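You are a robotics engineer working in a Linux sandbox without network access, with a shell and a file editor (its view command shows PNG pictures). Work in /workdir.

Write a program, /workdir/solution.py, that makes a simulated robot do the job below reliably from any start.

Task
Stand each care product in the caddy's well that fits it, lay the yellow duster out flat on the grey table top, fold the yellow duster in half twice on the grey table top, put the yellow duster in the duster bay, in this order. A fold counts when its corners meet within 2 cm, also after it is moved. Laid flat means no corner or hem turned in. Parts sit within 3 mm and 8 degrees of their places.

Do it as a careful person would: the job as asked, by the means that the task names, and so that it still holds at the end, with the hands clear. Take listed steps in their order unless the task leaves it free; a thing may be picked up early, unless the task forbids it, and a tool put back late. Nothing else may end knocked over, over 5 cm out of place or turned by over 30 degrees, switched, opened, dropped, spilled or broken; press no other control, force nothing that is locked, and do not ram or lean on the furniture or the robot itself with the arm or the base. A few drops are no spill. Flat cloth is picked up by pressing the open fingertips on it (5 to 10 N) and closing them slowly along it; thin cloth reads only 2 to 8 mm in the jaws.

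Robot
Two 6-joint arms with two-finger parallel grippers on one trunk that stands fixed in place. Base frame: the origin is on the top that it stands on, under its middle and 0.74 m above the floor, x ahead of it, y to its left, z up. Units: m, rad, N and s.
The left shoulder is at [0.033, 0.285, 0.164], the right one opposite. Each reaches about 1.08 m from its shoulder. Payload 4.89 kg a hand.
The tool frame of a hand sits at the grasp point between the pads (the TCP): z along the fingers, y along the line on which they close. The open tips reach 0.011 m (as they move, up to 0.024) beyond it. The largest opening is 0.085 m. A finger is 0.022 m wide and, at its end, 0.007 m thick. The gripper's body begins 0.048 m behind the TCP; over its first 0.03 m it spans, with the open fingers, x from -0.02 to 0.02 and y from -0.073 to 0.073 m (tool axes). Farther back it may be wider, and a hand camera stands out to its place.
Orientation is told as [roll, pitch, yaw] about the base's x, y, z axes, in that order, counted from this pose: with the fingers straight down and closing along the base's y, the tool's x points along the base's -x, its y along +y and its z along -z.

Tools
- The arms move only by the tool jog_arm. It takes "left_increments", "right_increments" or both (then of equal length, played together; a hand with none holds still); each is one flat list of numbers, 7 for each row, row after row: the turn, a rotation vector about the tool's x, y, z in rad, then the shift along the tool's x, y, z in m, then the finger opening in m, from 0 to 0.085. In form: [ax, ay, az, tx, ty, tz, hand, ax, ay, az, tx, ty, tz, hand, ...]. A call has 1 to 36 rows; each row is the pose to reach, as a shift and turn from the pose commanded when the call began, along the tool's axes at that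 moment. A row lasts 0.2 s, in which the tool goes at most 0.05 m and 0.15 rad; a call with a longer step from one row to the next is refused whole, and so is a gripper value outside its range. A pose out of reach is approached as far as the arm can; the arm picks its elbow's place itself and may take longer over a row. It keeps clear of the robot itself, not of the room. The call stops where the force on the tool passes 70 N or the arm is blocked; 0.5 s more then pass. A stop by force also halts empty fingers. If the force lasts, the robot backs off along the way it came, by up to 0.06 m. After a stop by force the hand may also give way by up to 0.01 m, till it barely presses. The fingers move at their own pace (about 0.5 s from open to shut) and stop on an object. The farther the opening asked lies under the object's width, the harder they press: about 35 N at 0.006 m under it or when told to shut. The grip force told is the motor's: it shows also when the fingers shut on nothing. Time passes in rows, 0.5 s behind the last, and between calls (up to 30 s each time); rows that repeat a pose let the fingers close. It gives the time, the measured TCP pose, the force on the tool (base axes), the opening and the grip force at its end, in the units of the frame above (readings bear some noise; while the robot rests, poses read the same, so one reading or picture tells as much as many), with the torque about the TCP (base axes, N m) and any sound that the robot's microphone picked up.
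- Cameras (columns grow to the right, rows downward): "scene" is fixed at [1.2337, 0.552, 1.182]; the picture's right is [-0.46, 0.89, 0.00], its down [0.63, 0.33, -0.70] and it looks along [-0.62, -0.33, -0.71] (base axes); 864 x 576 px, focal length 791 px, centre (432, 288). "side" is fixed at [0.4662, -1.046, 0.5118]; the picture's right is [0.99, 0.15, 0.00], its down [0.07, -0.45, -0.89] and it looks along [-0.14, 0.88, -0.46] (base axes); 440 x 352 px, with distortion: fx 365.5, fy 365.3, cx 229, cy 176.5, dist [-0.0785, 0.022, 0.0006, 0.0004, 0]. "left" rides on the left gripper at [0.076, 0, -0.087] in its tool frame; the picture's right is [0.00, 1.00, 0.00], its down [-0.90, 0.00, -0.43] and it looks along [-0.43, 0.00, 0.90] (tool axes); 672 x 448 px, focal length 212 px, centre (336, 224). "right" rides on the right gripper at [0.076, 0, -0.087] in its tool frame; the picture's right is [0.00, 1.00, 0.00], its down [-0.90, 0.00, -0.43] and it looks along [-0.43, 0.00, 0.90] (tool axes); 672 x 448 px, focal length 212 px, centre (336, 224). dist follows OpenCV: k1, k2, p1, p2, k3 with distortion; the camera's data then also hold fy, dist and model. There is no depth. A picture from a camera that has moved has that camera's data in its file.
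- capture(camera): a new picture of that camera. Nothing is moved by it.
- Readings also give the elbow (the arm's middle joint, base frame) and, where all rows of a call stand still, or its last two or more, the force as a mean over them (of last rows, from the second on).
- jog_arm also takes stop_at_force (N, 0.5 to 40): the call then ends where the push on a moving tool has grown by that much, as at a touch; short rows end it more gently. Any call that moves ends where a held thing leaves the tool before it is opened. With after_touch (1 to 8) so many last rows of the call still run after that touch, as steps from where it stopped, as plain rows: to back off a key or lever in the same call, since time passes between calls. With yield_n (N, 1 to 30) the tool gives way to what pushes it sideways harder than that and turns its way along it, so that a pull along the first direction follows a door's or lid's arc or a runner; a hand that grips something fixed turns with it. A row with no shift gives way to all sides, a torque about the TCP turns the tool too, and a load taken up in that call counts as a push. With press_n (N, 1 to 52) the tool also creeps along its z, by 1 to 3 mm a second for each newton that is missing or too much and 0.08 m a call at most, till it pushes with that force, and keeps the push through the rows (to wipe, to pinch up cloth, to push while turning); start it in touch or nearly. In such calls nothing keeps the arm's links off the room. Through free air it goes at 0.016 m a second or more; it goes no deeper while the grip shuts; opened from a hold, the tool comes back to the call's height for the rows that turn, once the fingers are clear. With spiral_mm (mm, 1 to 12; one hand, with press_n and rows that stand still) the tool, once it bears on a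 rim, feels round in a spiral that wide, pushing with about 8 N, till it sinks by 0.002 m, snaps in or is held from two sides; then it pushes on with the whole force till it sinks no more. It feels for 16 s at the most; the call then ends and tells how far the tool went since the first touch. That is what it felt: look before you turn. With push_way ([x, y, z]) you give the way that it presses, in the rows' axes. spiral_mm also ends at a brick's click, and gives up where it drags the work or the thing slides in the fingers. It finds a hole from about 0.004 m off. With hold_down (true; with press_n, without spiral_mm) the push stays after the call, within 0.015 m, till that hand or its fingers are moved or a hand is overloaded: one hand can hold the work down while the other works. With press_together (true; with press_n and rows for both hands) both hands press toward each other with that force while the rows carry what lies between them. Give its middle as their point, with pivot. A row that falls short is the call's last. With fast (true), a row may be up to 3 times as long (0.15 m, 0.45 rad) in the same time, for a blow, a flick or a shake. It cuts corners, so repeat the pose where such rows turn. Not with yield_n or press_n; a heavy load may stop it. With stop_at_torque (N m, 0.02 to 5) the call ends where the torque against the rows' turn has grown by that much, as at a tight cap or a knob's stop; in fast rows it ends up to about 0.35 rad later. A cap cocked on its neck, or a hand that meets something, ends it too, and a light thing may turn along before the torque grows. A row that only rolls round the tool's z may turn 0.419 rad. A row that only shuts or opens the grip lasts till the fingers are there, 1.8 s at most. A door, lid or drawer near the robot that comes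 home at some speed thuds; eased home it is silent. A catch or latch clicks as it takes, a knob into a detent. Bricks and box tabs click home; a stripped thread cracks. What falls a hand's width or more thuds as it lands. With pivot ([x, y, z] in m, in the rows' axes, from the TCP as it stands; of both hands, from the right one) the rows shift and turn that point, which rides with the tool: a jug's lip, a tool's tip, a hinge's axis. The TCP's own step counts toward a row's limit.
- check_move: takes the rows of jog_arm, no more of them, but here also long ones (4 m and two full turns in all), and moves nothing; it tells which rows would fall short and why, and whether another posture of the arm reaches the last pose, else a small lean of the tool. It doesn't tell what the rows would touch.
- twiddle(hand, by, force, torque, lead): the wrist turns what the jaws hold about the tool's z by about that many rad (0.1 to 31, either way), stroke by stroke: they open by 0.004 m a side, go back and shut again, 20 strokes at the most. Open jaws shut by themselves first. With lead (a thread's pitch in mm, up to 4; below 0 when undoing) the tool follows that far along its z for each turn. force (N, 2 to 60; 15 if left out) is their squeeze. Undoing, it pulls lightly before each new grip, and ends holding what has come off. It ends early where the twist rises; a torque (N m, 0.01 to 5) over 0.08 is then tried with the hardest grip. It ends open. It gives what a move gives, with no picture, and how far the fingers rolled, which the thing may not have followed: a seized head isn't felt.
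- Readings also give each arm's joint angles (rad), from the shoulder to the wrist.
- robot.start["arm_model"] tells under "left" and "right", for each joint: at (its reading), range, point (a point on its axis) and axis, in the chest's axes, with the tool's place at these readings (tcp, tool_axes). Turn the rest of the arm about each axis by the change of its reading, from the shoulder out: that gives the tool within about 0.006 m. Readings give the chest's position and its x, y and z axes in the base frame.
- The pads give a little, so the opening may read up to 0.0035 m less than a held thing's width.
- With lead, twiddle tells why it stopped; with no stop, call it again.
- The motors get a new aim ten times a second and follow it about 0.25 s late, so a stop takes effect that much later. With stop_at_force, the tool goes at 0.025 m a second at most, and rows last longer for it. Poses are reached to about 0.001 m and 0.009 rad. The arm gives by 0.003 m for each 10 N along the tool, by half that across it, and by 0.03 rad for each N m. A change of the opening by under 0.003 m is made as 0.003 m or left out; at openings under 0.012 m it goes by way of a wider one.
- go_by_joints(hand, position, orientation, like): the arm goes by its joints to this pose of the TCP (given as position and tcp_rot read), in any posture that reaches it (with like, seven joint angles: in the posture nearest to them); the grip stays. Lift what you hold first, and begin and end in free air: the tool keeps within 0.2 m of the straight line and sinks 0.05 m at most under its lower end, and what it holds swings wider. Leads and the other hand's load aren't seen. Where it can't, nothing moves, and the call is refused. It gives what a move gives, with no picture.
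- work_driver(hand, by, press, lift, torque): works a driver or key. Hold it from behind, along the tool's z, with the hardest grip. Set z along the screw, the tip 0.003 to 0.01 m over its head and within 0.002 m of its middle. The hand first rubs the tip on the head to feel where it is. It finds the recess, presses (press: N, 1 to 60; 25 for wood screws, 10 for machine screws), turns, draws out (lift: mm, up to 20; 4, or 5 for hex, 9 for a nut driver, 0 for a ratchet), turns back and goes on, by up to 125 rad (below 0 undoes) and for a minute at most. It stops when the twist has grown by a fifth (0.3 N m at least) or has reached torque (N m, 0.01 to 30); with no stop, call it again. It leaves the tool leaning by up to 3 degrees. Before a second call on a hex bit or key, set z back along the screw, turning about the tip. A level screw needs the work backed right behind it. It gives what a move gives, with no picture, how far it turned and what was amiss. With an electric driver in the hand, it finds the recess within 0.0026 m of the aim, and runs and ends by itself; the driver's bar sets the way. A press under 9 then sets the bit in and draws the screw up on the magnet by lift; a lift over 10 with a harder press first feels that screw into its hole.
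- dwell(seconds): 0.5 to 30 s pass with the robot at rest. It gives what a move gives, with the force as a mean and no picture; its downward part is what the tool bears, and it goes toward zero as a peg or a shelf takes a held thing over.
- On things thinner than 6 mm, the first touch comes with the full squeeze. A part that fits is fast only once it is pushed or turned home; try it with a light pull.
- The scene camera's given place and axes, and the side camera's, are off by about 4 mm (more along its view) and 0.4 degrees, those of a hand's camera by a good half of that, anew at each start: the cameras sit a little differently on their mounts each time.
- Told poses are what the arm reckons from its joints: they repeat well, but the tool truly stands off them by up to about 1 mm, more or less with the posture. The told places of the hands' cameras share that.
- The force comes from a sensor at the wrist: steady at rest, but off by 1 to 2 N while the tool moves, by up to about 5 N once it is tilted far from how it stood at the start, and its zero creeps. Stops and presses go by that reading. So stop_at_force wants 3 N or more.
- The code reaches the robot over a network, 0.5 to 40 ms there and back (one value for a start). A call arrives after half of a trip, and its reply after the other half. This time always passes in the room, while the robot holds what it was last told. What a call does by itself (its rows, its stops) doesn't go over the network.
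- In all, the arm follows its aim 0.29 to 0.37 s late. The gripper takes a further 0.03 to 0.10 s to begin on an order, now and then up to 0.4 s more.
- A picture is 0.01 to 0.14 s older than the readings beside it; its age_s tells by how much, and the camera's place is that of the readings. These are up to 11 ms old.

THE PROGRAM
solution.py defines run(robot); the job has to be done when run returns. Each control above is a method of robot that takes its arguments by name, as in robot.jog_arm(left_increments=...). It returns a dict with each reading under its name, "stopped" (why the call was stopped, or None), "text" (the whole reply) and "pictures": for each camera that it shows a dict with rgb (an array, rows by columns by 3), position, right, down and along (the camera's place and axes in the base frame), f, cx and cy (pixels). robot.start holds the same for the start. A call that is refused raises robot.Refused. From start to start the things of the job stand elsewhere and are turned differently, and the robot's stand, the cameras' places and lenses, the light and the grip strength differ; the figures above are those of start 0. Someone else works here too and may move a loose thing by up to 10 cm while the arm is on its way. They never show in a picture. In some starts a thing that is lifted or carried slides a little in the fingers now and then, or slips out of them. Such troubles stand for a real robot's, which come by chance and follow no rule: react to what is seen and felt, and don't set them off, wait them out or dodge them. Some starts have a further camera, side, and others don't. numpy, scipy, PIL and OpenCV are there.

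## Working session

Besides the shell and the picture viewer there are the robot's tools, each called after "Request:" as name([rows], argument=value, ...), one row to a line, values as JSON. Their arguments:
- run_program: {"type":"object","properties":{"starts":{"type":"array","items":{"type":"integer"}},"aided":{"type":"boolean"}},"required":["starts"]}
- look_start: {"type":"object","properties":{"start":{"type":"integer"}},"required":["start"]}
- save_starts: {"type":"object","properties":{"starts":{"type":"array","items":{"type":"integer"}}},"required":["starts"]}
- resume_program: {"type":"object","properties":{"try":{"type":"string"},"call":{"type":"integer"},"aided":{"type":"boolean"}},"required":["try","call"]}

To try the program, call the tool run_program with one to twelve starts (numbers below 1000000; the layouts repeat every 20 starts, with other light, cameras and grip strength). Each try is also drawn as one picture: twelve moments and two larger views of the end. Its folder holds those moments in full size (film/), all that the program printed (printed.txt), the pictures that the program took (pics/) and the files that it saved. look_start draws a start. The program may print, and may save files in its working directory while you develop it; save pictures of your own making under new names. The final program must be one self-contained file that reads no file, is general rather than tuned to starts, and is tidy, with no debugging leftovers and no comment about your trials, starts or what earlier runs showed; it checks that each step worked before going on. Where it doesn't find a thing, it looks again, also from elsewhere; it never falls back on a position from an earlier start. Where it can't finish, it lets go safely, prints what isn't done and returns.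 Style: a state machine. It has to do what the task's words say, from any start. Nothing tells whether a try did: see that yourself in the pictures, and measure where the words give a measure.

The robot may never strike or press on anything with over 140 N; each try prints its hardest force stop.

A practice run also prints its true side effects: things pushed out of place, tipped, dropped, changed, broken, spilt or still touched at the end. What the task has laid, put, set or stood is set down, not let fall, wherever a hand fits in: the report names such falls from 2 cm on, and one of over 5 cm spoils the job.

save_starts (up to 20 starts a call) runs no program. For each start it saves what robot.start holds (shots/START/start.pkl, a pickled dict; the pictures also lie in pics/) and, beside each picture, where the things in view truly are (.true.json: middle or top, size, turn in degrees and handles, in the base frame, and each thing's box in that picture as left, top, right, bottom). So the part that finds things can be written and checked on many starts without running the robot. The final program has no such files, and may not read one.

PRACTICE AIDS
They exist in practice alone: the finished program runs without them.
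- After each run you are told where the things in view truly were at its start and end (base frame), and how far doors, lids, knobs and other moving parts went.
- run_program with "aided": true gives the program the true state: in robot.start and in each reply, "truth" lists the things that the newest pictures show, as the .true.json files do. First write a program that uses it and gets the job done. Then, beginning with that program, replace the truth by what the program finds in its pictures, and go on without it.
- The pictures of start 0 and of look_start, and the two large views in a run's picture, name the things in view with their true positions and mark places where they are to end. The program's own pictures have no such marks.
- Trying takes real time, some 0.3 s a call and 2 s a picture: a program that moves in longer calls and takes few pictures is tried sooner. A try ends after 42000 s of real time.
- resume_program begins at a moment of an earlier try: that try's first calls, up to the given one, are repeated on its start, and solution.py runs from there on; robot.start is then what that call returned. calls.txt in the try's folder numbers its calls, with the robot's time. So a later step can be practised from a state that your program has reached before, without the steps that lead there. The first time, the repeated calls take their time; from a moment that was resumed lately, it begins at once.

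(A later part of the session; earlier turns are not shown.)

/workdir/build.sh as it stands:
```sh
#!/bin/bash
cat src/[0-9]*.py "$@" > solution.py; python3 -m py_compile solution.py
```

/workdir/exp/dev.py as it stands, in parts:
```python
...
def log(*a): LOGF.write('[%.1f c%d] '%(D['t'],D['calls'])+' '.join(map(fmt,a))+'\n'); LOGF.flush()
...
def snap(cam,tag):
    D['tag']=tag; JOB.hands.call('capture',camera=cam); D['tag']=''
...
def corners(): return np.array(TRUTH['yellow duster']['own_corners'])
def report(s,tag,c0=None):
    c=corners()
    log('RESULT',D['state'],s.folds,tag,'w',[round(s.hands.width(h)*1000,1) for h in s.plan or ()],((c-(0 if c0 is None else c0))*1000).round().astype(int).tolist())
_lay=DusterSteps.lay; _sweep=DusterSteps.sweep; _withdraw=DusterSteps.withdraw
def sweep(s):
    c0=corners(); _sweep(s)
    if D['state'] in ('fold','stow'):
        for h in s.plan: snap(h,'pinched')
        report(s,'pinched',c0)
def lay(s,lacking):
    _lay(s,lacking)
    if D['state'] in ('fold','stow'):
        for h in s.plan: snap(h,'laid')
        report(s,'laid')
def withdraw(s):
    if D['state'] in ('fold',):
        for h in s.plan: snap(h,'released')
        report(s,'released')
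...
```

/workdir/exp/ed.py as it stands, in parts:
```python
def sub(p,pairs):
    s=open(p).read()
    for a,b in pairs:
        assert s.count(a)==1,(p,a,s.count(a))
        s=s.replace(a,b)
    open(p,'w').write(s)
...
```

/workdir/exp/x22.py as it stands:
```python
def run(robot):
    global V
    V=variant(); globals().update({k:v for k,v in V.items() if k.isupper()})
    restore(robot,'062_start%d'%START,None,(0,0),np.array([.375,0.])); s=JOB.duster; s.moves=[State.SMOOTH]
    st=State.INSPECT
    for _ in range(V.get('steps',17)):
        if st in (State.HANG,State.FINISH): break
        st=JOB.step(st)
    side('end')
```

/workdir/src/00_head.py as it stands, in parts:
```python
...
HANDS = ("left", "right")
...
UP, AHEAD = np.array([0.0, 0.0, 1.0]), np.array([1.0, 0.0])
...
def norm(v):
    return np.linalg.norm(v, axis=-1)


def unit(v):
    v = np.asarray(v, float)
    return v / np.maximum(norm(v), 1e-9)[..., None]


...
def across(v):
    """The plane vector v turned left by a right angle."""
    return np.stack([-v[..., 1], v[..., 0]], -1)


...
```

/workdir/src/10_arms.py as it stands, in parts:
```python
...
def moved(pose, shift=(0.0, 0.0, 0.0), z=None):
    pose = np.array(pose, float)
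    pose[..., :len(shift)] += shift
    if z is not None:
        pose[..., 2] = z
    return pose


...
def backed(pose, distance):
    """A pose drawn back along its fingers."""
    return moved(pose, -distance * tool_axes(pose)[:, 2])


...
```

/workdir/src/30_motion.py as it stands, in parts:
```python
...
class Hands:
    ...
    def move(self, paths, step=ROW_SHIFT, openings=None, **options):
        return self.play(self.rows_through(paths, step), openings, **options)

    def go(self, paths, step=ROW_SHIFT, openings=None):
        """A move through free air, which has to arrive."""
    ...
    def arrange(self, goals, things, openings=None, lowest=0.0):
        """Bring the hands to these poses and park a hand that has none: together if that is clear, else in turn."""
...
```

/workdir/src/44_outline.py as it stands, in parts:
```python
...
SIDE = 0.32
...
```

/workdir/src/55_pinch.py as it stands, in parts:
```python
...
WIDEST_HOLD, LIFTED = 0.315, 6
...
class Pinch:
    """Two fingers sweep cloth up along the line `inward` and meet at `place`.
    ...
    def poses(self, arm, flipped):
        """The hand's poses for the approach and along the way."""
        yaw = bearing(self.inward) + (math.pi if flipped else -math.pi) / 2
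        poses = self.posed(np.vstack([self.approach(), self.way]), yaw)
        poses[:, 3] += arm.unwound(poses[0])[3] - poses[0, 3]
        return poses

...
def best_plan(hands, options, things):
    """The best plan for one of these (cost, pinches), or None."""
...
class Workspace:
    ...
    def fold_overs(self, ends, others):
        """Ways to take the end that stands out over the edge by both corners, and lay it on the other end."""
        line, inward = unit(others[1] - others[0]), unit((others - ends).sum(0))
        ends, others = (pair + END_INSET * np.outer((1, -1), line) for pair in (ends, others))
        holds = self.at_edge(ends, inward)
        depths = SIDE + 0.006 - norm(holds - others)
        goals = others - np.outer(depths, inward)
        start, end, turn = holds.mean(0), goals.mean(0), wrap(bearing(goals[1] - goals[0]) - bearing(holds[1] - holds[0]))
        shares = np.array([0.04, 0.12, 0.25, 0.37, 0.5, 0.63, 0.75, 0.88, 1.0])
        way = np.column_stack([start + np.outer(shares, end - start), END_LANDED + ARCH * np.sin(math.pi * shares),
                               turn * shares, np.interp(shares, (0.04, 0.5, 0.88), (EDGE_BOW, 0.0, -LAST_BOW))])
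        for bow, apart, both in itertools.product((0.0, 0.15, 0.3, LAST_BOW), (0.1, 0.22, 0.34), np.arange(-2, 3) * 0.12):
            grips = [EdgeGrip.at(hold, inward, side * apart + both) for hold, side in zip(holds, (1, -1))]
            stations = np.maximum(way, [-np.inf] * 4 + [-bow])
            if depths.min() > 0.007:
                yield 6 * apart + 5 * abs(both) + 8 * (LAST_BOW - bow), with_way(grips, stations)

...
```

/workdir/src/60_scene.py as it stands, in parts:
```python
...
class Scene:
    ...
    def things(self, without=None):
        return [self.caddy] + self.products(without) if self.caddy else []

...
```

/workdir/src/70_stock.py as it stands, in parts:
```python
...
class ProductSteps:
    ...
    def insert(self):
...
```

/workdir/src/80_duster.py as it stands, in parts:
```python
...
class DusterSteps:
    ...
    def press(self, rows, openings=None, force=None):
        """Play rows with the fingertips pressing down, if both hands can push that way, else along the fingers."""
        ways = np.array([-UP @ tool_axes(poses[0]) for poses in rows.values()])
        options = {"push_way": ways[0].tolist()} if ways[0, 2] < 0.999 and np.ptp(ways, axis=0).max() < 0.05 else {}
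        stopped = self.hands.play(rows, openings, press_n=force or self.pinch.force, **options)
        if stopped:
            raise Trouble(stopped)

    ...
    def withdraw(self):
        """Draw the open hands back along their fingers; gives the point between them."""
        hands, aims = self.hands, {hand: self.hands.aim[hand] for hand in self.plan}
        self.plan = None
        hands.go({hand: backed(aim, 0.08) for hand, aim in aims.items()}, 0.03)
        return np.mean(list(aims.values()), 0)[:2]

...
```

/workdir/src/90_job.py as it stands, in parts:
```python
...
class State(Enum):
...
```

```bash
cd /workdir && cut -c1-330 runs/080_start19/log.txt
```

```text
[0.0 c0] VARIANT a=1
[316.8 c0] RESTORED [0.2794, 0.3285, 0.0] 0.0012 [[-0.102, -0.598], [0.598, 0.602]] {'left': array([ 0.00049923,  0.0061462 ,  0.00295138,  0.00169938,  0.00022921,
       -0.00311542]), 'right': array([ 0.00291445, -0.00275757, -0.00047134, -0.000451  ,  0.00074479,
       -0.00378382])}
[316.8 c0] STATE INSPECT
[317.9 c1]   jog 2   l [0.5005, 0.5003, 0.4003, 0.001, 0.003, 0.002] w 0.0851 F [0.0, 0.6, -1.0] r [0.3798, 0.0009, 0.3892, 0.002, 0.003, -0.002] w 0.0847 F [-0.4, 0.8, 0.2]
[317.9 c2]   cap 1 right inspect
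[317.9 c2]   find 0.4s area 1.035 cut 0.00 sides [325.0, 324.0, 323.0, 324.0] dent 7 corners [[[0.241, -0.184], 90], [[0.57, -0.192], 87], [[0.568, 0.137], 87], [[0.251, 0.133], 93]] TRUE 1.0 0.007 [[0.239, -0.183, 0.001], [0.252, 0.136, 0.001], [0.569, 0.136, 0.001], [0.566, -0.192, 0.007]] pairs [317.0, 319.0, 327.0, 328.0, 45
[317.9 c2]   lies_flat 0.0s True
[317.9 c2]   measure_front 0.0s 0.6005
[317.9 c2] STATE SLIDE
[317.9 c2]   best_plan 0.0s [[right, [0.5279, -0.1351], [-0.0137, -0.9999], 0.0, [0.5279, -0.1351, 0.0244, -0.0137, 0.0, 0.0], [0.5815, -0.105, 0.0244, 0.0, 0.0, 0.0]], [left, [0.5308, 0.0749], [-0.0137, -0.9999], 0.0, [0.5308, 0.0749, 0.0244, -0.0137, 0.0, 0.0], [0.5815, 0.105, 0.0244, 0.0, 0.0, 0.0]]]
[321.7 c3]   jog 12   l [0.5305, 0.0752, 0.0941, -0.014, -0.004, 0.007] w 0.0803 F [0.0, 0.1, -0.8] r [0.5266, -0.1343, 0.0947, -0.016, 0.003, 0.0] w 0.0799 F [-0.1, 0.9, 0.3]
[321.7 c4]   cap 2 right slide
[321.7 c4]   changed 0.0s 0.0
[323.6 c5]   jog 4   l [0.5312, 0.0754, 0.0163, -0.014, -0.003, 0.003] w 0.0803 F [-0.6, -0.1, 0.2] r [0.5267, -0.1342, 0.0162, -0.016, 0.003, -0.002] w 0.0799 F [-0.4, 0.6, 0.8]
[327.1 c6]   jog 14 {'press_n': 7.0}  l [0.5814, 0.1047, 0.0141, 0.0, 0.002, -0.002] w 0.081 F [-2.5, -0.6, 7.1] r [0.5802, -0.1045, 0.0137, -0.007, -0.002, -0.004] w 0.0807 F [-2.7, 0.0, 7.7]
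[328.4 c7]   jog 3   l [0.5814, 0.1056, 0.0907, -0.0, 0.002, 0.0] w 0.0803 F [0.0, 0.6, -0.4] r [0.5804, -0.1042, 0.0909, -0.007, -0.002, 0.003] w 0.0799 F [-0.5, 0.6, -0.1]
[328.4 c7] STATE INSPECT
[331.6 c8]   jog 12   l [0.4997, 0.5004, 0.3992, 0.0, 0.0, -0.002] w 0.0851 F [-0.2, 0.1, -0.6] r [0.4674, -0.0001, 0.3877, -0.007, 0.006, 0.005] w 0.0851 F [-0.1, 0.7, 0.3]
[331.6 c9]   cap 3 right inspect
[331.6 c9]   find 0.4s area 1.027 cut 0.00 sides [322.0, 318.0, 324.0, 326.0] dent 8 corners [[[0.295, -0.164], 86], [[0.489, -0.172], 159], [[0.623, -0.162], 83], [[0.613, 0.167], 86], [[0.298, 0.153], 92]] TRUE 0.98 0.007 [[0.294, -0.161, 0.001], [0.298, 0.158, 0.001], [0.615, 0.164, -0.008], [0.621, -0.161, -0.004]] pairs [31
[331.6 c9] FOLDED? 0 True gap 0 sides [322.0, 318.0, 324.0, 326.0] dent 8 top 0.007 [[294, -161, 1], [298, 158, 1], [615, 164, -8], [621, -161, -4]]
[331.6 c9] STATE FOLD
[331.6 c9]   best_plan 0.0s [[right, [0.6055, -0.1416], [-1.0, 0.0024], 0.1, [0.6237, -0.1441, 0.022, 1.4931, -0.0659, 0.8525], [0.3041, -0.1435, 0.0349, 1.6333, -0.09, -0.452]], [left, [0.6055, 0.1386], [-1.0, 0.0024], -0.1, [0.6237, 0.141, 0.022, 1.6436, 0.0659, 0.8525], [0.298, 0.1416, 0.0349, 1.5461, 0.09, -0.452]]]
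[335.9 c10]   jog 14   l [0.6567, 0.142, 0.0533, 1.639, 0.066, 0.852] w 0.0784 F [1.2, -2.3, -2.9] r [0.6563, -0.1443, 0.0535, 1.492, -0.066, 0.855] w 0.0781 F [-0.9, 0.7, -0.1]
[335.9 c11]   cap 4 right fold
[335.9 c11]   changed 0.0s 0.0556
[337.7 c12]   jog 3   l [0.592, 0.1416, -0.0034, 1.639, 0.068, 0.851] w 0.0784 F [1.5, -2.5, -2.7] r [0.5914, -0.1424, -0.0023, 1.49, -0.066, 0.855] w 0.0781 F [-0.7, 0.8, -0.4]
[341.1 c13]   jog 13   l [0.6237, 0.142, 0.0209, 1.639, 0.063, 0.855] w 0.0015 F [1.2, -2.7, -2.8] r [0.6234, -0.1439, 0.0213, 1.49, -0.068, 0.857] w 0.0019 F [-1.3, 0.6, 0.7]
[341.1 c14]   cap 5 right fold_pinched
[341.1 c15]   cap 6 left fold_pinched
[341.1 c15] RESULT fold 0 pinched w [1.9, 1.5] [[5, -4, 0], [1, -1, 0], [1, -1, 22], [-1, 1, 22]]
[343.0 c16]   jog 5   l [0.5417, 0.142, 0.1219, 1.614, 0.084, 0.468] w 0.0015 F [0.3, -1.1, -2.0] r [0.5435, -0.1439, 0.1223, 1.521, -0.091, 0.471] w 0.0019 F [-0.2, 0.8, -0.6]
[343.0 c16]   draw_taut 0.0s [[0.0, 0.0, 0.0], [0.0, 0.0, 0.0]]
[346.6 c17]   jog 14   l [0.2984, 0.143, 0.0338, 1.543, 0.089, -0.454] w 0.0015 F [-0.1, 1.9, 0.8] r [0.3045, -0.1426, 0.0358, 1.627, -0.091, -0.445] w 0.0015 F [0.4, 0.1, 1.8]
[346.6 c18]   cap 7 right fold_laid
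[346.6 c19]   cap 8 left fold_laid
[346.6 c19] RESULT fold 0 laid w [1.5, 1.5] [[298, -164, 1], [298, 157, 1], [302, 164, 26], [306, -159, 32]]
[348.8 c20]   jog 6   l [0.2684, 0.1428, 0.0337, 1.543, 0.089, -0.454] w 0.0178 F [-0.9, 1.7, 1.3] r [0.2741, -0.1434, 0.0355, 1.627, -0.091, -0.445] w 0.0178 F [0.2, 0.3, 1.3]
[348.8 c21]   cap 9 right fold_released
[348.8 c22]   cap 10 left fold_released
[348.8 c22] RESULT fold 0 released w [17.8, 17.8] [[299, -164, 1], [297, 157, 1], [295, 165, 8], [290, -159, 1]]
[350.2 c23]   jog 3   l [0.2334, 0.1504, 0.1048, 1.543, 0.091, -0.454] w 0.0178 F [-0.9, 1.2, 0.8] r [0.24, -0.152, 0.1068, 1.628, -0.092, -0.447] w 0.0178 F [0.2, 0.2, 0.9]
[350.2 c23] STATE INSPECT
[353.6 c24]   jog 13   l [0.5006, 0.5009, 0.3992, -0.0, 0.0, 0.0] w 0.0851 F [0.2, 0.1, -0.4] r [0.3895, 0.0002, 0.3088, -0.001, 0.005, -0.002] w 0.0851 F [-0.3, 0.9, 0.2]
[353.6 c25]   cap 11 right inspect
[353.6 c25]   find 0.4s area 0.535 cut 0.00 sides [166.0, 331.0, 161.0, 328.0] dent 4 corners [[[0.294, -0.159], 91], [[0.46, -0.171], 81], [[0.456, 0.167], 87], [[0.293, 0.168], 83]] TRUE 0.51 0.016 [[0.299, -0.164, 0.001], [0.297, 0.157, 0.001], [0.295, 0.165, 0.008], [0.29, -0.159, 0.001]] pairs [10.0, 11.0, 316.0, 321.0, 324
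[353.6 c25] FOLDED? 1 True gap 11 sides [166.0, 331.0, 161.0, 328.0] dent 4 top 0.016 [[299, -164, 1], [297, 157, 1], [295, 165, 8], [290, -159, 1]]
[353.6 c25] STATE SLIDE
[353.6 c25]   best_plan 0.0s [[left, [0.3769, 0.1241], [1.0, 0.007], 0.0, [0.3769, 0.1241, 0.0244, 1.5778, 0.0, 0.0], [0.5815, -0.015, 0.0244, 0.0, 0.0, 0.0]], [right, [0.3786, -0.1209], [1.0, 0.007], 0.0, [0.3786, -0.1209, 0.0244, 1.5778, 0.0, 0.0], [0.3365, -0.015, 0.0244, -0.0, 0.0, 0.0]]]
[357.4 c26]   jog 12   l [0.3765, 0.1253, 0.0929, 1.574, -0.005, -0.004] w 0.0803 F [0.1, 0.3, 0.0] r [0.379, -0.1207, 0.0943, 1.574, -0.002, 0.004] w 0.0803 F [-0.5, 0.6, 0.3]
[357.4 c27]   cap 12 left slide
[357.4 c27]   changed 0.0s 0.0
[359.3 c28]   jog 4   l [0.3771, 0.1255, 0.0176, 1.573, -0.002, -0.003] w 0.0803 F [0.0, 0.4, 0.0] r [0.3784, -0.1203, 0.0187, 1.574, -0.002, 0.005] w 0.0803 F [-0.6, 1.1, 0.6]
[366.8 c29]   jog 34 {'press_n': 7.0}  l [0.5813, -0.0145, 0.0146, -0.005, -0.002, 0.0] w 0.081 F [-2.7, 0.2, 7.4] r [0.336, -0.0144, 0.0141, -0.002, 0.009, 0.002] w 0.0807 F [-2.2, 1.4, 5.9]
[368.0 c30]   jog 3  stopped in row 3 (left hand): the held thing left the tool; the commanded pose is now the measured one l [0.5819, -0.0139, 0.085, -0.005, -0.002, 0.0] w 0.0803 F [-0.5, 0.3, -0.7] r [0.3372, -0.0144, 0.0855, -0.002, 0.007, 0.006] w 0.0803 F [-0.5, 0.6, 0.1]
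[368.0 c30] PRINT slide: stopped in row 3 (left hand): the held thing left the tool; the commanded pose is now the measured one
[368.0 c30] STATE RECOVER_DUSTER
[369.1 c31]   jog 2   l [0.5815, -0.0138, 0.1401, -0.005, -0.002, 0.0] w 0.0803 F [0.3, 0.2, -0.9]
[370.2 c32]   jog 2   r [0.337, -0.0141, 0.1402, -0.002, 0.007, 0.004] w 0.0803 F [-0.2, 0.7, 0.1]
[370.2 c32] STATE INSPECT
[373.6 c33]   jog 13   l [0.5015, 0.5003, 0.3994, -0.005, -0.002, -0.003] w 0.0851 F [-0.8, 0.2, -0.4] r [0.3949, -0.0019, 0.3084, -0.0, 0.008, 0.004] w 0.0851 F [-0.1, 0.8, 0.3]
[373.6 c34]   cap 13 right inspect
[373.6 c34]   find 0.5s area 0.527 cut 0.00 sides [164.0, 326.0, 161.0, 329.0] dent 6 corners [[[0.293, -0.091], 89], [[0.621, -0.09], 73], [[0.623, 0.075], 82], [[0.299, 0.071], 93]] TRUE 0.51 0.016 [[0.291, 0.065, 0.001], [0.609, 0.065, -0.009], [0.621, 0.068, -0.001], [0.297, 0.073, 0.001]] pairs [10.0, 15.0, 312.0, 318.0, 32
[373.6 c34] FOLDED? 1 True gap 15 sides [164.0, 326.0, 161.0, 329.0] dent 6 top 0.016 [[291, 65, 1], [609, 65, -9], [621, 68, -1], [297, 73, 1]]
[373.6 c34] STATE FOLD
[373.6 c34]   best_plan 0.1s [[right, [0.6055, -0.0702], [-1.0, 0.0028], 0.22, [0.6234, -0.0755, 0.0226, 1.4015, -0.1445, 0.8621], [0.2958, -0.0748, 0.0356, 1.6828, -0.1978, -0.4596]], [left, [0.6055, 0.0468], [-1.0, 0.0028], -0.22, [0.6234, 0.052, 0.0226, -1.4072, -0.1445, -0.8621], [0.2935, 0.0528, 0.0356, -1.6527, -0.1978, 0.
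[377.9 c35]   jog 14   l [0.656, 0.0512, 0.0548, -1.415, -0.146, -0.857] w 0.0784 F [1.3, -3.1, -3.1] r [0.6553, -0.076, 0.0531, 1.4, -0.15, 0.868] w 0.0784 F [-0.5, 0.6, -0.1]
[377.9 c36]   cap 14 right fold
[377.9 c36]   changed 0.0s 0.0
[379.6 c37]   jog 3   l [0.5915, 0.0498, -0.0009, -1.412, -0.149, -0.859] w 0.0784 F [1.5, -2.7, -2.9] r [0.5906, -0.0729, -0.003, 1.398, -0.149, 0.867] w 0.0784 F [0.0, 0.2, 0.1]
[382.9 c38]   jog 13   l [0.6234, 0.0517, 0.0229, -1.412, -0.145, -0.859] w 0.0022 F [-0.1, -2.8, -1.0] r [0.6229, -0.0753, 0.0205, 1.398, -0.15, 0.869] w 0.0022 F [-0.4, 0.3, -0.1]
[382.9 c39]   cap 15 right fold_pinched
[382.9 c40]   cap 16 left fold_pinched
[382.9 c40] RESULT fold 1 pinched w [2.2, 2.2] [[2, 1, 0], [4, 1, 21], [-2, -2, 21], [2, 2, 0]]
[384.7 c41]   jog 5   l [0.5408, 0.0525, 0.1241, -1.47, -0.195, -0.473] w 0.0022 F [0.3, -2.2, -1.6] r [0.5407, -0.0757, 0.1224, 1.466, -0.197, 0.483] w 0.0022 F [-0.1, 1.0, -0.4]
[384.7 c41]   draw_taut 0.0s [[0.0, 0.0, 0.0], [0.0, 0.0, 0.0]]
[388.2 c42]   jog 14   l [0.294, 0.0537, 0.0367, -1.656, -0.203, 0.47] w 0.0022 F [0.1, 1.9, 5.8] r [0.2954, -0.0742, 0.0359, 1.682, -0.204, -0.454] w 0.0022 F [0.4, 0.4, 1.1]
[388.2 c43]   cap 17 right fold_laid
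[388.2 c44]   cap 18 left fold_laid
[388.2 c44] RESULT fold 1 laid w [2.2, 2.2] [[290, 65, 1], [300, 68, 25], [297, 68, 30], [293, 74, 1]]
[391.3 c45]   jog 6   l [0.2638, 0.0535, 0.0358, -1.655, -0.201, 0.463] w 0.0185 F [-0.6, 1.4, 1.0] r [0.265, -0.0748, 0.0359, 1.682, -0.204, -0.454] w 0.0185 F [1.0, 0.4, 0.6]
[391.3 c46]   cap 19 right fold_released
[391.3 c47]   cap 20 left fold_released
[391.3 c47] RESULT fold 1 released w [18.5, 18.5] [[290, 67, 1], [292, 68, 13], [278, 69, 3], [294, 76, 1]]
[392.7 c48]   jog 3   l [0.2294, 0.0712, 0.1052, -1.655, -0.201, 0.463] w 0.0185 F [-0.9, 1.3, 2.1] r [0.2321, -0.0935, 0.1062, 1.684, -0.204, -0.454] w 0.0185 F [0.5, 0.7, 0.8]
[392.7 c48] STATE INSPECT
[396.3 c49]   jog 14   l [0.502, 0.5007, 0.3995, -0.007, 0.0, -0.004] w 0.0851 F [0.4, -0.4, -0.3] r [0.3941, -0.0104, 0.2294, 0.002, 0.007, 0.002] w 0.0847 F [-0.3, 0.7, -0.2]
[396.3 c50]   cap 21 right inspect
[396.3 c50]   find 0.4s area 0.281 cut 0.00 sides [170.0, 167.0, 165.0, 171.0] dent 7 corners [[[0.284, -0.095], 90], [[0.45, -0.097], 88], [[0.452, 0.074], 87], [[0.278, 0.068], 97]] TRUE 0.26 0.022 [[0.29, 0.067, 0.001], [0.292, 0.068, 0.013], [0.278, 0.069, 0.003], [0.294, 0.076, 0.001]] pairs [10.0, 12.0, 12.0, 15.0, 17.0, 1
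[396.3 c50] FOLDED? 2 True gap 18 sides [170.0, 167.0, 165.0, 171.0] dent 7 top 0.022 [[290, 67, 1], [292, 68, 13], [278, 69, 3], [294, 76, 1]]
[396.3 c50] STATE SLIDE
[396.3 c50]   best_plan 0.0s [[right, [0.4065, -0.0115], [-0.0005, -1.0], 0.0, [0.4065, -0.0115, 0.0244, -0.0005, 0.0, 0.0], [0.5725, 0.02, 0.0244, -0.0, 0.0, 0.0]]]
[398.5 c51]   jog 4   l [0.5016, 0.5007, 0.3993, -0.009, -0.002, -0.002] w 0.0851 F [-0.1, -0.2, -0.3] r [0.4056, -0.0119, 0.0941, -0.005, 0.009, 0.0] w 0.0799 F [-0.3, 0.8, 0.4]
[398.5 c52]   cap 22 right slide
[398.5 c52]   changed 0.0s 0.0
[400.3 c53]   jog 4   r [0.4056, -0.011, 0.0201, -0.005, 0.007, 0.0] w 0.0799 F [-0.1, 1.1, 0.5]
[406.2 c54]   jog 26 {'press_n': 7.0}  r [0.5717, 0.0207, 0.0155, -0.005, 0.006, 0.0] w 0.0803 F [-2.7, 0.3, 6.9]
[407.6 c55]   jog 3   r [0.5725, 0.0198, 0.093, -0.005, 0.007, 0.002] w 0.0799 F [-0.3, 0.5, -0.2]
[407.6 c55] STATE INSPECT
[409.1 c56]   jog 4   l [0.5017, 0.5007, 0.3992, -0.009, -0.002, -0.002] w 0.0851 F [0.4, -0.4, -0.4] r [0.5612, 0.0192, 0.229, -0.005, 0.007, 0.002] w 0.0847 F [-0.5, 1.0, -0.5]
[409.1 c57]   cap 23 right inspect
[409.1 c57]   find 0.4s area 0.281 cut 0.00 sides [167.0, 166.0, 172.0, 169.0] dent 7 corners [[[0.449, -0.064], 87], [[0.615, -0.063], 92], [[0.616, 0.106], 87], [[0.442, 0.099], 96]] TRUE 0.26 0.023 [[0.454, 0.098, 0.001], [0.457, 0.099, 0.013], [0.443, 0.1, 0.003], [0.459, 0.108, 0.001]] pairs [11.0, 11.0, 12.0, 15.0, 17.0, 1
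[409.1 c57] FOLDED? 2 True gap 18 sides [167.0, 166.0, 172.0, 169.0] dent 7 top 0.023 [[454, 98, 1], [457, 99, 13], [443, 100, 3], [459, 108, 1]]
[409.1 c57] STATE STOW
[409.1 c57]   best_plan 0.1s [[left, [0.6055, 0.0196], [-1.0, 0.0003], -0.35, [0.6217, 0.0279, 0.0219, -1.3035, -0.2283, -0.8809], [0.4329, 0.4084, 0.0406, 0.1087, -0.3337, -0.3181]]]
[413.4 c58]   jog 14   l [0.6929, 0.0273, 0.0796, -1.311, -0.227, -0.882] w 0.0525 F [0.9, -1.9, -2.6] r [0.5022, -0.5021, 0.3976, -0.005, 0.007, 0.009] w 0.0847 F [-0.2, 0.8, 0.1]
[413.4 c59]   cap 24 left stow
[413.4 c59]   changed 0.0s 0.1653
[415.0 c60]   jog 3   l [0.6335, 0.0267, 0.0281, -1.307, -0.228, -0.885] w 0.0525 F [1.1, -2.7, -2.4]
[418.6 c61]   jog 12   l [0.6216, 0.0278, 0.0227, -1.307, -0.228, -0.885] w 0.003 F [0.4, -3.4, 0.6]
[418.6 c62]   cap 25 left stow_pinched
[418.6 c62] RESULT stow 2 pinched w [3.0] [[0, 0, 0], [1, 0, 0], [2, 0, 0], [0, 0, 0]]
[420.8 c63]   jog 7   l [0.5884, 0.0968, 0.0823, -0.729, -0.312, -0.485] w 0.0022 F [0.0, -0.5, -0.3]
[427.5 c64]   jog 30   l [0.4347, 0.4091, 0.0412, 0.107, -0.333, -0.325] w 0.003 F [0.0, -0.3, 5.2]
[427.5 c65]   cap 26 left stow_laid
[427.5 c65] RESULT stow 2 laid w [3.0] [[351, 262, 7], [355, 263, 20], [353, 251, 10], [347, 261, 9]]
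[429.6 c66]   jog 4   l [0.4347, 0.4092, 0.0411, 0.106, -0.331, -0.325] w 0.0204 F [-0.6, 1.0, 1.4]
[430.9 c67]   jog 3   l [0.4071, 0.4317, 0.1121, 0.105, -0.339, -0.316] w 0.0204 F [-0.8, 1.3, 1.6]
[430.9 c67] STATE INSPECT
[432.4 c68]   jog 4   l [0.4634, 0.3783, 0.229, -0.005, 0.002, 0.0] w 0.0851 F [-0.2, 0.6, -0.8] r [0.5023, -0.502, 0.3975, -0.005, 0.009, 0.005] w 0.0847 F [-0.3, 1.1, 0.2]
[432.4 c69]   cap 27 left inspect
[432.4 c69]   find 0.4s area 0.272 cut 0.00 sides [168.0, 167.0, 162.0, 167.0] dent 7 corners [[[0.351, 0.249], 94], [[0.515, 0.243], 87], [[0.523, 0.411], 87], [[0.361, 0.419], 93]] TRUE 0.27 0.028 [[0.351, 0.263, 0.007], [0.355, 0.263, 0.02], [0.353, 0.252, 0.01], [0.346, 0.262, 0.009]] pairs [5.0, 12.0, 12.0, 14.0, 14.0, 15.0
[432.4 c69] FOLDED? 2 True gap 15 sides [168.0, 167.0, 162.0, 167.0] dent 7 top 0.028 [[351, 263, 7], [355, 263, 20], [353, 252, 10], [346, 262, 9]]
[432.4 c70]   cap 28 scene inspect_end
[432.4 c71]   cap 29 side inspect_end
```

```bash
cd /workdir && cat exp/ed.py && python3 - <<'E'
import sys; sys.path.insert(0,'exp')
from ed import *
sub('src/80_duster.py',[('''        hands.go({hand: backed(aim, 0.08) for hand, aim in aims.items()}, 0.03)
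''','''        goals = {hand: backed(aim, 0.08) for hand, aim in aims.items()}
        if hands.move(goals, 0.03):
            hands.go(goals, 0.03)
''')])
sub('src/55_pinch.py',[('depths = SIDE + 0.006 - norm(holds - others)','depths = SIDE + 0.011 - norm(holds - others)'),('depths.min() > 0.007','depths.min() > 0.012')])
sub('exp/dev.py',[('''def lay(s,lacking):
    _lay(s,lacking)
''','''def lay(s,lacking):
    if D['state']=='fold':
        s.hands.go({h:moved(p[LIFTED:9],-lacking[h]) for h,(_,p) in s.plan.items()},0.028)
        for h in s.plan: snap(h,'arch')
        report(s,'arch')
        s.hands.go({h:moved(p[9:],-lacking[h]) for h,(_,p) in s.plan.items()},0.028)
    else: _lay(s,lacking)
'''),('''    c0=corners(); _sweep(s)
''','''    if D['state']=='fold': snap(list(s.plan)[1],'hover')
    c0=corners(); _sweep(s)
''')])
E
cat >> exp/x22.py <<'E'
    if st is State.FINISH and V.get('pat',1):
        H=JOB.hands; c=corners(); top=c[np.argmax(c[:,2])]; o=s.outline
        p=top[:2]+0.006*unit(o.middle-top[:2])
        for hand in HANDS:
            pin=Pinch(p,unit(o.middle-p),0.0,False,force=8.0,way=np.array([[*p,0.02,0,0]]))
        pl=best_plan(H,[(0,[replace(pin,inward=v)]) for v in (unit(o.middle-p),across(unit(o.middle-p)),AHEAD,across(AHEAD))],JOB.scene.things()[:0] if 0 else JOB.scene.things())
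        log('PAT',pl and list(pl))
        if pl:
            s.plan=pl; (h,(pin,poses)),=pl.items()
            H.arrange({h:poses[0]},JOB.scene.things(),{h:0.0})
            H.go({h:moved(poses[1],0.018*UP)},0.02)
            s.press({h:[H.aim[h]]*10}); snap(h,'pat'); report(s,'patting')
            _withdraw(s); snap(h,'patted'); report(s,'patted')
E
cat src/60_scene.py | sed -n 1,158p; cat src/40_pictures.py
```

```text
def sub(p,pairs):
    s=open(p).read()
    for a,b in pairs:
        assert s.count(a)==1,(p,a,s.count(a))
        s=s.replace(a,b)
    open(p,'w').write(s)
def between(p,a,b,new):
    s=open(p).read(); i=s.index(a); j=s.index(b,i); open(p,'w').write(s[:i]+new+s[j:])
# ---------------------------------------------------------------- what is known of the table

SURE, DOUBTFUL, GONE = 0.32, 0.22, 0.12
CALM = 0.25


class Scene:
    """Takes the pictures and keeps track of table, caddy and products."""

    def __init__(self, hands):
        self.hands = hands
        self.mounts = {hand: np.zeros(6) for hand in HANDS}
        self.recent = deque(maxlen=8)
        self.table = self.caddy = None
        self.loose, self.last_seen = {}, {}
        self.seated, self.given_up, self.mistaken = [], [], []

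    def products(self, without=None):
        seats = [self.caddy.seat(kind) for kind in self.seated]
        return [product for product in seats + list(self.loose.values()) if product.kind != without]

    def things(self, without=None):
        return [self.caddy] + self.products(without) if self.caddy else []

    @property
    def missing(self):
        return [kind for kind in KINDS if kind not in (*self.loose, *self.seated, *self.given_up)]

    def note(self, product):
        kind = product.kind
        self.forget(kind)
        self.last_seen[kind] = product.middle
        if product.upright and norm(product.origin - self.caddy.seat(kind).origin) < 0.0045:
            self.seated.append(kind)
        else:
            self.loose[kind] = product

    def forget(self, kind):
        self.loose.pop(kind, None)
        self.seated = [other for other in self.seated if other != kind]

    def see(self, hand):
        """A picture from a hand's camera, once the arm has come to rest."""
        hands = self.hands
        time.sleep(CALM)
        shot = hands.call("capture", camera=hand)["pictures"][hand]
        arms = [hands.arm[arm].body(hands.pose(arm), np.clip(hands.width(arm), 0, OPEN)) for arm in HANDS]
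        self.recent.append(Picture(shot, joined(*map(whole, arms)), self.mounts[hand]))
        return self.recent[-1]

    def look_at(self, target, distance, choice=0):
        """Look down on a point with whichever hand can; choice picks another side to look from."""
        hands, things = self.hands, self.things()
        for hand in sorted(HANDS, key=lambda hand: abs(target[1] - 0.08 - hands.arm[hand].foot[1])):
            poses = view_poses(hands, hand, target, distance, things)
            if choice:
                poses = poses[np.abs(poses[:, 4]) > 0.1]
            if len(poses):
                hands.arrange({hand: poses[3 * choice % len(poses)]}, things)
                return self.see(hand)
        raise Trouble("no pose to look from")

    def measure_front(self):
        """Find the table's front edge exactly in the last picture, as the place where its grey ends."""
        picture, xs = self.recent[-1], self.table[1, 0] + np.arange(-0.015, 0.015, 0.0005)
        pixels = picture.project(spread_out(xs, np.arange(-0.25, 0.15, 0.004)).reshape(-1, len(xs), 3))
        colours = sampled(picture.colour, pixels)[picture.sees(pixels).all(1)]
        if len(colours) > 20:
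            tints = np.median(colours[..., ::2] / colours[..., 1:2], 0)
            off = norm(tints - tints[:10].mean(0))
            self.table[1, 0] = xs[np.argmax(off > 0.5 * np.median(off[-16:]))]

    def calibrate(self, hand):
        """Look at the caddy from several sides, which tells how the hand's camera is mounted."""
        hands, things = self.hands, self.things()
        poses = view_poses(hands, hand, self.caddy.to_base(BLOCK_TOP * UP), 0.19, things)
        pictures = []
        while len(poses) and len(pictures) < 3:
            pose, poses = poses[0], poses[np.abs(wrap(poses[:, 3] - poses[0, 3])) > 1.2]
            poses = poses[np.argsort(np.abs(poses[:, 4]) + 0.2 * np.abs(poses[:, 3] - pose[3]))]
            try:
                hands.arrange({hand: pose}, things, lowest=0.09)
            except Trouble:
                continue
            pictures.append(self.see(hand))
        if len(pictures) > 1:
            caddy, mount, met = calibrate(pictures, self.caddy)
            if met > 0.65:
                self.caddy, self.mounts[hand] = caddy, mount

    def refit_caddy(self, picture, held=()):
        """Fit the caddy to a picture, and search for it if it has been moved; tells whether it showed."""
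        caddy, met = fit_caddy([picture], self.caddy, self.products() + list(held))
        if met < 0.55:
            caddy, met = find_caddy([picture], held)
            caddy, met = fit_caddy([picture], caddy, [*map(caddy.seat, self.seated), *held])
        if met >= 0.55:
            self.caddy = caddy
        return met >= 0.55

    def places(self, pictures):
        """Points of the table and the caddy that a product could rest on, as far as they are in view."""
        places = spread_out(*(np.arange(low + 0.01, high, 0.005) for low, high in self.table.T))
        places = places[np.any([picture.sees(picture.project(places)) & (norm(places - picture.place) < 0.6)
                                for picture in pictures], 0)]
        on_block = self.caddy.distance(at_height(places, 0.02)) < 0
        places[:, 2] = np.where(on_block, BLOCK_TOP, np.where(self.caddy.footprint(places) < 0, BAY_FLOOR, 0))
        return places

    def find(self, pictures, tilt=0.0, rise=0.0, slack=0.0):
        """Look in these pictures for the missing products, resting with this tilt."""
        if not self.missing:
            return
        places, found = self.places(pictures) + rise * UP, []
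        wells = np.array([self.caddy.seat(kind).origin for kind in KINDS])
        for kind in self.missing:
            for score, product in sightings(pictures, kind, np.vstack([places, wells]), tilt, self.products(), slack):
                mistakes = sum(old.kind == kind and norm(old.middle - product.middle) < 0.02 for old in self.mistaken)
                found.append((score - 0.06 * mistakes, product))
        for score, product in sorted(found, key=lambda pair: -pair[0]):
            vacant = all(other.distance(product.middle) > 0.004 for other in self.products())
            if score > SURE + 0.04 * slack and vacant and product.kind in self.missing:
                self.note(product)

    def review(self, picture):
        """Check the products that a picture shows plainly, and forget those that are no longer there."""
        for product in self.products():
            others = self.products(product.kind)
            if product.upright and in_plain_view(picture, product, others):
                score, fitted = rated([picture], product, others)
                if score < (GONE if product.kind in self.seated else DOUBTFUL):
                    self.forget(product.kind)
                elif product.kind in self.loose and norm(fitted.origin - product.origin) > 0.005:
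                    self.note(fitted)

    def bare(self, spot, radius):
        """Whether the newest picture of a spot on the table shows no cloth there."""
        points = spot + at_height(radius * np.array([0.5, 1.0])[:, None, None] * direction(np.arange(12) * math.pi / 6), 0.0)
        for picture in reversed(self.recent):
            pixels = picture.project(points)
            if picture.sees(pixels).all():
                return (yellowness(sampled(picture.colour, pixels)) < 0.25).all()
        return False

    def free_spots(self, product, lying=False):
        """Places on the table to put a product for a while, the handiest first."""
        radius = product.kind.height / 2 if lying else product.kind.radius
        spots = spread_out(np.arange(0.24, self.table[1, 0] - 0.08, 0.04), np.arange(-0.42, 0.2, 0.04))
        room = room_gap((spots[:, None] + 0.02 * UP, np.array([radius])), self.things(product.kind))
        costs = (norm(spots[:, :2] - (0.36, -0.12)) + 0.5 * norm(spots[:, :2] - product.middle[:2])
                 + 5 * np.maximum(0.08 - room, 0))
        if product.upright and product.origin[2] < 0.003:
            costs[norm(spots - product.origin) < 0.06] = np.inf
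        order = [i for i in np.argsort(costs) if room[i] > 0.03 and np.isfinite(costs[i])]
        bare = (spots[i] for i in order if self.bare(spots[i], radius + 0.015))
        return [Product(product.kind, spot) for spot in itertools.islice(bare, 8)]


# ---------------------------------------------------------------- pictures


def sampled(image, pixels):
    """The image's values at these pixels, interpolated; zero outside it."""
    flat = np.float32(pixels).reshape(-1, 2)
    padded = np.resize(flat, (max(1, -(-len(flat) // 1024)), 1024, 2))
    values = cv2.remap(image, padded, None, cv2.INTER_LINEAR).reshape(-1, *image.shape[2:])
    return values[:len(flat)].reshape(pixels.shape[:-1] + image.shape[2:])


def blurred(image, sigma):
    return cv2.GaussianBlur(image, (0, 0), sigma)


class Picture:
    """A hand camera's picture, with the table's grey as its white and the arms masked."""

    def __init__(self, shot, arms, mount=np.zeros(6)):
        self.shot = shot
        self.focal, self.centre = shot["f"], np.array([shot["cx"], shot["cy"]]) - 0.5
        self.remount(mount)
        rgb = np.asarray(shot["rgb"], np.float32) + 2
        size = rgb.shape[1::-1]
        pixels = np.stack(np.meshgrid(*(np.arange(1.5, n, 4) for n in size)), -1)
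        ranges = self.free_ranges(self.rays(pixels), arms)
        self.nearness = cv2.resize(1 / ranges, size)
        self.free = np.float32(self.nearness < 0.25)
        self.colour = rgb / self.table_grey(rgb[2::4, 2::4], self.on_plane(pixels, 0.0), np.isinf(ranges))

    def remount(self, mount):
        """Set the camera's place and axes, corrected by a turn and a shift in its own frame."""
        told = np.array([self.shot[key] for key in ("right", "down", "along")])
        self.axes = Rotation.from_rotvec(mount[:3]).as_matrix() @ told
        self.place = self.shot["position"] + mount[3:] @ told

    def free_ranges(self, rays, balls):
        """How far each ray goes before it meets one of the balls."""
        centres, radii = balls[0] - self.place, balls[1]
        ahead = (dot(centres, centres) - radii ** 2 > 0.02 ** 2) & (centres @ self.axes[2] > 0)
        centres, radii = np.float32(centres[ahead]), np.float32(radii[ahead])
        met = np.float32(rays) @ centres.T > np.sqrt(dot(centres, centres) - radii ** 2)
        return np.where(met, norm(centres) - radii, np.inf).min(-1, initial=np.inf)

    @staticmethod
    def table_grey(rgb, places, free):
        dull = rgb.min(-1) > 0.68 * rgb.max(-1)
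        near = (np.abs(places[..., 0] - 0.28) < 0.25) & (np.abs(places[..., 1]) < 0.55)
        samples = rgb[free & dull & near & (rgb.mean(-1) > 60)]
        return np.median(samples if len(samples) > 200 else rgb[free], 0)

    def project(self, points):
        local = (points - self.place) @ self.axes.T
        return self.centre + self.focal * local[..., :2] / np.maximum(local[..., 2:], 1e-3)

    def rays(self, pixels):
        return unit(at_height((pixels - self.centre) / self.focal, 1.0) @ self.axes)

    def on_plane(self, pixels, z):
        rays = self.rays(pixels)
        return self.place + rays * ((self.place[2] - z) / np.maximum(-rays[..., 2:], 1e-3))

    def sees(self, pixels):
        return sampled(self.free, pixels) > 0.99

    def shows(self, points):
        """Which points lie in the picture with no arm in front of them."""
        pixels = self.project(points)
        inside = ((pixels > 0) & (pixels < np.subtract(self.free.shape[::-1], 1))).all(-1)
        return inside & (sampled(self.nearness, pixels) * norm(points - self.place) < 0.9)

    @cached_property
    def tints(self):
        """log(red / green), log(blue / green) and log(green) for each pixel."""
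        red, green, blue = np.moveaxis(np.log(blurred(self.colour, 0.7) + 0.02), -1, 0)
        return np.dstack([red - green, blue - green, green])

    @cached_property
    def slopes(self):
        """How fast brightness and colour change across and down the picture, in shade as in light."""
        smooth = blurred(self.colour, 0.7)
        level = blurred(self.colour, 2.0) + 0.08
        slopes = []
        for order in ((1, 0), (0, 1)):
            slope = cv2.Scharr(smooth, cv2.CV_32F, *order) / (32 * level)
            grey = slope.mean(-1, keepdims=True)
            slopes.append(grey + 2.0 * (slope - grey))
        return slopes

    @cached_property
    def grain(self):
        """The edges as a field: twice their direction, with a length of one where they are clear."""
        x, y = self.slopes
        field = np.dstack([dot(y, y) - dot(x, x), -2 * dot(x, y)])
        return blurred(field / (dot(x, x) + dot(y, y) + 0.004)[..., None], 0.8)


def yellowness(colour):
    """Near 0 for the table, up to 0.3 for oak, over 0.4 for the duster."""
    return 1 - colour[..., 2] / np.maximum(colour[..., :2].min(-1), 0.05)
```

```bash
cd /workdir && echo "a=1" > exp/queue.txt && ./build.sh exp/dev.py exp/res.py exp/x22.py
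```

```text
(no output)
```

Request:
resume_program(try="062_start19", call=172, aided=true)

```text
start 19: the program ran to its end; ended at 447 s after 79 calls; force stops 0; side effects: none; picture: runs/081_start19/film.png
truly, at the start (base frame, m): oak oil bottle middle [0.39, -0.302, 0.053], turned -90.0 degrees; touch-up paint pot middle [0.503, -0.133, 0.03], turned -31.0 degrees; wax brush middle [0.332, -0.246, 0.053], turned 77.0 degrees; scratch pen middle [0.276, -0.241, 0.038], turned 125.0 degrees; beeswax tin middle [0.123, -0.178, 0.022], turned 69.0 degrees; glue bottle middle [0.195, -0.288, 0.044], turned 85.0 degrees; wax filler stick middle [0.469, -0.42, 0.03], turned -134.0 degrees; yellow duster middle [0.408, -0.003, 0.016], its own corners [[0.422, -0.109, 0.001], [0.369, 0.0, 0.001], [0.432, 0.117, 0.001], [0.494, -0.067, 0.001]], 32% lying open; grey table top top [0.25, 0.0, 0.0], turned 90.0 degrees; duster bay top [0.442, 0.33, 0.006], turned 90.0 degrees; oak caddy middle [0.385, 0.33, 0.017], turned 90.0 degrees
truly, at the end (base frame, m): oak oil bottle middle [0.251, 0.249, 0.059], turned -89.0 degrees; touch-up paint pot middle [0.255, 0.408, 0.036], turned -30.0 degrees; wax brush middle [0.242, 0.305, 0.059], turned 18.0 degrees; scratch pen middle [0.242, 0.349, 0.044], turned 6.0 degrees; beeswax tin middle [0.302, 0.33, 0.028], turned 55.0 degrees; glue bottle middle [0.311, 0.256, 0.05], turned 39.0 degrees; wax filler stick middle [0.313, 0.403, 0.036], turned -180.0 degrees; yellow duster middle [0.426, 0.332, 0.011], its own corners [[0.35, 0.263, 0.007], [0.343, 0.278, 0.025], [0.343, 0.255, 0.016], [0.341, 0.27, 0.007]], 27% lying open; grey table top top [0.25, 0.0, 0.0], turned 90.0 degrees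; duster bay top [0.442, 0.33, 0.006], turned 90.0 degrees; oak caddy middle [0.385, 0.33, 0.017], turned 90.0 degrees
```

```bash
cd /workdir && grep -E "RESULT|FOLDED|PAT|PRINT|cap .*(arch|hover|pat)" runs/081_start19/log.txt | cut -c1-220; cat raw.py
```

```text
[332.6 c10] FOLDED? 0 True gap 0 sides [323.0, 319.0, 324.0, 325.0] dent 7 top 0.007 [[294, -161, 1], [298, 158, 1], [615, 164, -8], [621, -161, -4]]
[336.8 c13]   cap 5 left fold_hover
[341.8 c17] RESULT fold 0 pinched w [1.5, 1.5] [[12, -8, 0], [1, -6, 0], [1, 1, 23], [6, 6, 29]]
[345.6 c20]   cap 8 right fold_arch
[345.6 c21]   cap 9 left fold_arch
[345.6 c21] RESULT fold 0 arch w [1.5, 1.5] [[306, -169, 1], [299, 152, 1], [420, 167, 139], [418, -154, 156]]
[348.0 c24] RESULT fold 0 laid w [1.5, 1.5] [[306, -169, 1], [299, 152, 1], [308, 168, 26], [302, -152, 42]]
[350.2 c27] RESULT fold 0 released w [17.8, 17.8] [[306, -169, 1], [297, 153, 1], [302, 169, 4], [285, -154, 1]]
[355.0 c30] FOLDED? 1 True gap 26 sides [167.0, 329.0, 160.0, 334.0] dent 12 top 0.016 [[306, -169, 1], [297, 153, 1], [302, 169, 4], [285, -154, 1]]
[373.6 c38] FOLDED? 1 True gap 26 sides [329.0, 161.0, 336.0, 164.0] dent 12 top 0.016 [[284, 57, 1], [607, 69, -3], [624, 64, 1], [299, 78, 1]]
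[378.0 c41]   cap 18 left fold_hover
[383.0 c45] RESULT fold 1 pinched w [2.2, 3.0] [[5, 2, 0], [1, -3, 11], [-2, -2, 21], [4, 1, 0]]
[386.7 c48]   cap 21 right fold_arch
[386.7 c49]   cap 22 left fold_arch
[386.7 c49] RESULT fold 1 arch w [2.2, 2.2] [[289, 59, 1], [412, 70, 131], [409, 66, 148], [303, 79, 1]]
[389.2 c52] RESULT fold 1 laid w [2.2, 2.2] [[284, 59, 1], [298, 72, 18], [289, 67, 33], [297, 81, 1]]
[391.4 c55] RESULT fold 1 released w [18.5, 18.5] [[285, 59, 1], [293, 74, 12], [272, 68, 2], [298, 81, 1]]
[396.3 c58] FOLDED? 2 True gap 29 sides [167.0, 167.0, 176.0, 168.0] dent 11 top 0.023 [[285, 59, 1], [293, 74, 12], [272, 68, 2], [298, 81, 1]]
[415.9 c65] FOLDED? 2 True gap 29 sides [166.0, 166.0, 176.0, 167.0] dent 11 top 0.024 [[451, 84, 1], [460, 100, 12], [439, 94, 2], [465, 107, 1]]
[431.1 c70] RESULT stow 2 pinched w [7.8] [[12, 1, 0], [10, 2, -1], [10, 2, -1], [10, 2, 0]]
[440.2 c73] RESULT stow 2 laid w [1.9] [[351, 261, 7], [343, 277, 23], [344, 254, 14], [341, 268, 7]]
[445.5 c77] FOLDED? 2 True gap 25 sides [170.0, 167.0, 168.0, 168.0] dent 9 top 0.036 [[350, 263, 7], [343, 278, 25], [343, 255, 16], [341, 270, 7]]
[445.5 c79] PAT None
"""raw.py cols scale run_start:caps : pictures as they are; optional crop x0,y0,x1,y1 after @"""
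import pickle,glob,cv2,numpy as np,sys,tools
ims=[];lab=[]
for spec in sys.argv[3:]:
    spec,*crop=spec.split('@'); run,ns=spec.split(':')
    for n in ns.split(','):
        f=glob.glob('runs/%s/cap_%03d_*.pkl'%(run.replace('_','_start'),int(n)))[0]; c=pickle.load(open(f,'rb')); g=cv2.imdecode(c['png'],1)[:,:,::-1].copy()
        if crop: a,b,x,y=map(int,crop[0].split(',')); g=g[b:y,a:x]
        k=float(sys.argv[2])/g.shape[1]; g=cv2.resize(g,None,fx=k,fy=k,interpolation=cv2.INTER_CUBIC); ims.append((255*(g/255.)**.7).astype('u1')); lab.append(run+'#'+n+' '+c['tag'])
h=max(i.shape[0] for i in ims); ims=[np.pad(i,((0,h-i.shape[0]),(0,0),(0,0))) for i in ims]
tools.grid(ims,int(sys.argv[1]),'v/g.png',lab)
```

```bash
cd /workdir && python3 raw.py 2 672 081_19:4,5,6,7,8,9 && sed -n '/STATE FOLD/,/released w/p' runs/081_start19/log.txt | head -24 | cut -c1-260
```

```text
[332.6 c10] STATE FOLD
[332.6 c10]   best_plan 0.0s [[right, [0.6055, -0.1415], [-1.0, 0.0038], 0.1, [0.6237, -0.144, 0.022, 1.4917, -0.0659, 0.8525], [0.3067, -0.1428, 0.0349, 1.6209, -0.09, -0.452]], [left, [0.6055, 0.1382], [-1.0, 0.0038], -0.1, [0.6237, 0.1406, 0.022, 1.6422, 0.
[336.8 c11]   jog 14   l [0.6566, 0.1402, 0.0546, 1.632, 0.059, 0.85] w 0.0784 F [1.0, -3.1, -3.2] r [0.6553, -0.1446, 0.0541, 1.48, -0.072, 0.859] w 0.0781 F [-0.9, 0.4, 0.1]
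[336.8 c12]   cap 4 right fold
[336.8 c12]   changed 0.0s 0.0559
[336.8 c13]   cap 5 left fold_hover
[338.5 c14]   jog 3   l [0.5917, 0.1395, -0.002, 1.634, 0.063, 0.85] w 0.0784 F [1.5, -2.7, -3.1] r [0.5901, -0.1421, -0.0025, 1.48, -0.07, 0.859] w 0.0781 F [0.2, 0.8, 0.1]
[341.8 c15]   jog 13   l [0.6239, 0.1406, 0.0226, 1.634, 0.068, 0.848] w 0.0015 F [0.8, -2.5, -2.9] r [0.6229, -0.1443, 0.0214, 1.482, -0.077, 0.857] w 0.0015 F [-0.9, 0.6, -0.1]
[341.8 c16]   cap 6 right fold_pinched
[341.8 c17]   cap 7 left fold_pinched
[341.8 c17] RESULT fold 0 pinched w [1.5, 1.5] [[12, -8, 0], [1, -6, 0], [1, 1, 23], [6, 6, 29]]
[343.6 c18]   jog 5   l [0.5429, 0.1417, 0.1225, 1.609, 0.089, 0.468] w 0.0015 F [0.5, -1.4, -2.1] r [0.5438, -0.1438, 0.1229, 1.515, -0.094, 0.471] w 0.0015 F [-0.2, 0.8, -0.5]
[343.6 c18]   draw_taut 0.0s [[0.0, 0.0, 0.0], [0.0, 0.0, 0.0]]
[345.6 c19]   jog 6   l [0.4183, 0.1427, 0.1492, 1.552, 0.1, -0.152] w 0.0015 F [-0.7, 1.0, 0.1] r [0.4198, -0.1427, 0.1504, 1.579, -0.103, -0.145] w 0.0015 F [0.1, 0.8, 0.5]
[345.6 c20]   cap 8 right fold_arch
[345.6 c21]   cap 9 left fold_arch
[345.6 c21] RESULT fold 0 arch w [1.5, 1.5] [[306, -169, 1], [299, 152, 1], [420, 167, 139], [418, -154, 156]]
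[348.0 c22]   jog 8   l [0.3043, 0.1434, 0.0346, 1.527, 0.089, -0.452] w 0.0015 F [-0.5, 1.1, 1.5] r [0.3059, -0.1409, 0.0358, 1.611, -0.096, -0.447] w 0.0015 F [0.6, 0.1, 1.2]
[348.0 c23]   cap 10 right fold_laid
[348.0 c24]   cap 11 left fold_laid
[348.0 c24] RESULT fold 0 laid w [1.5, 1.5] [[306, -169, 1], [299, 152, 1], [308, 168, 26], [302, -152, 42]]
[350.2 c25]   jog 6   l [0.2744, 0.1434, 0.0341, 1.527, 0.089, -0.452] w 0.0178 F [-0.5, 2.2, 1.1] r [0.2763, -0.1408, 0.0359, 1.609, -0.094, -0.447] w 0.0178 F [0.4, 0.0, 1.1]
[350.2 c26]   cap 12 right fold_released
[350.2 c27]   cap 13 left fold_released
```

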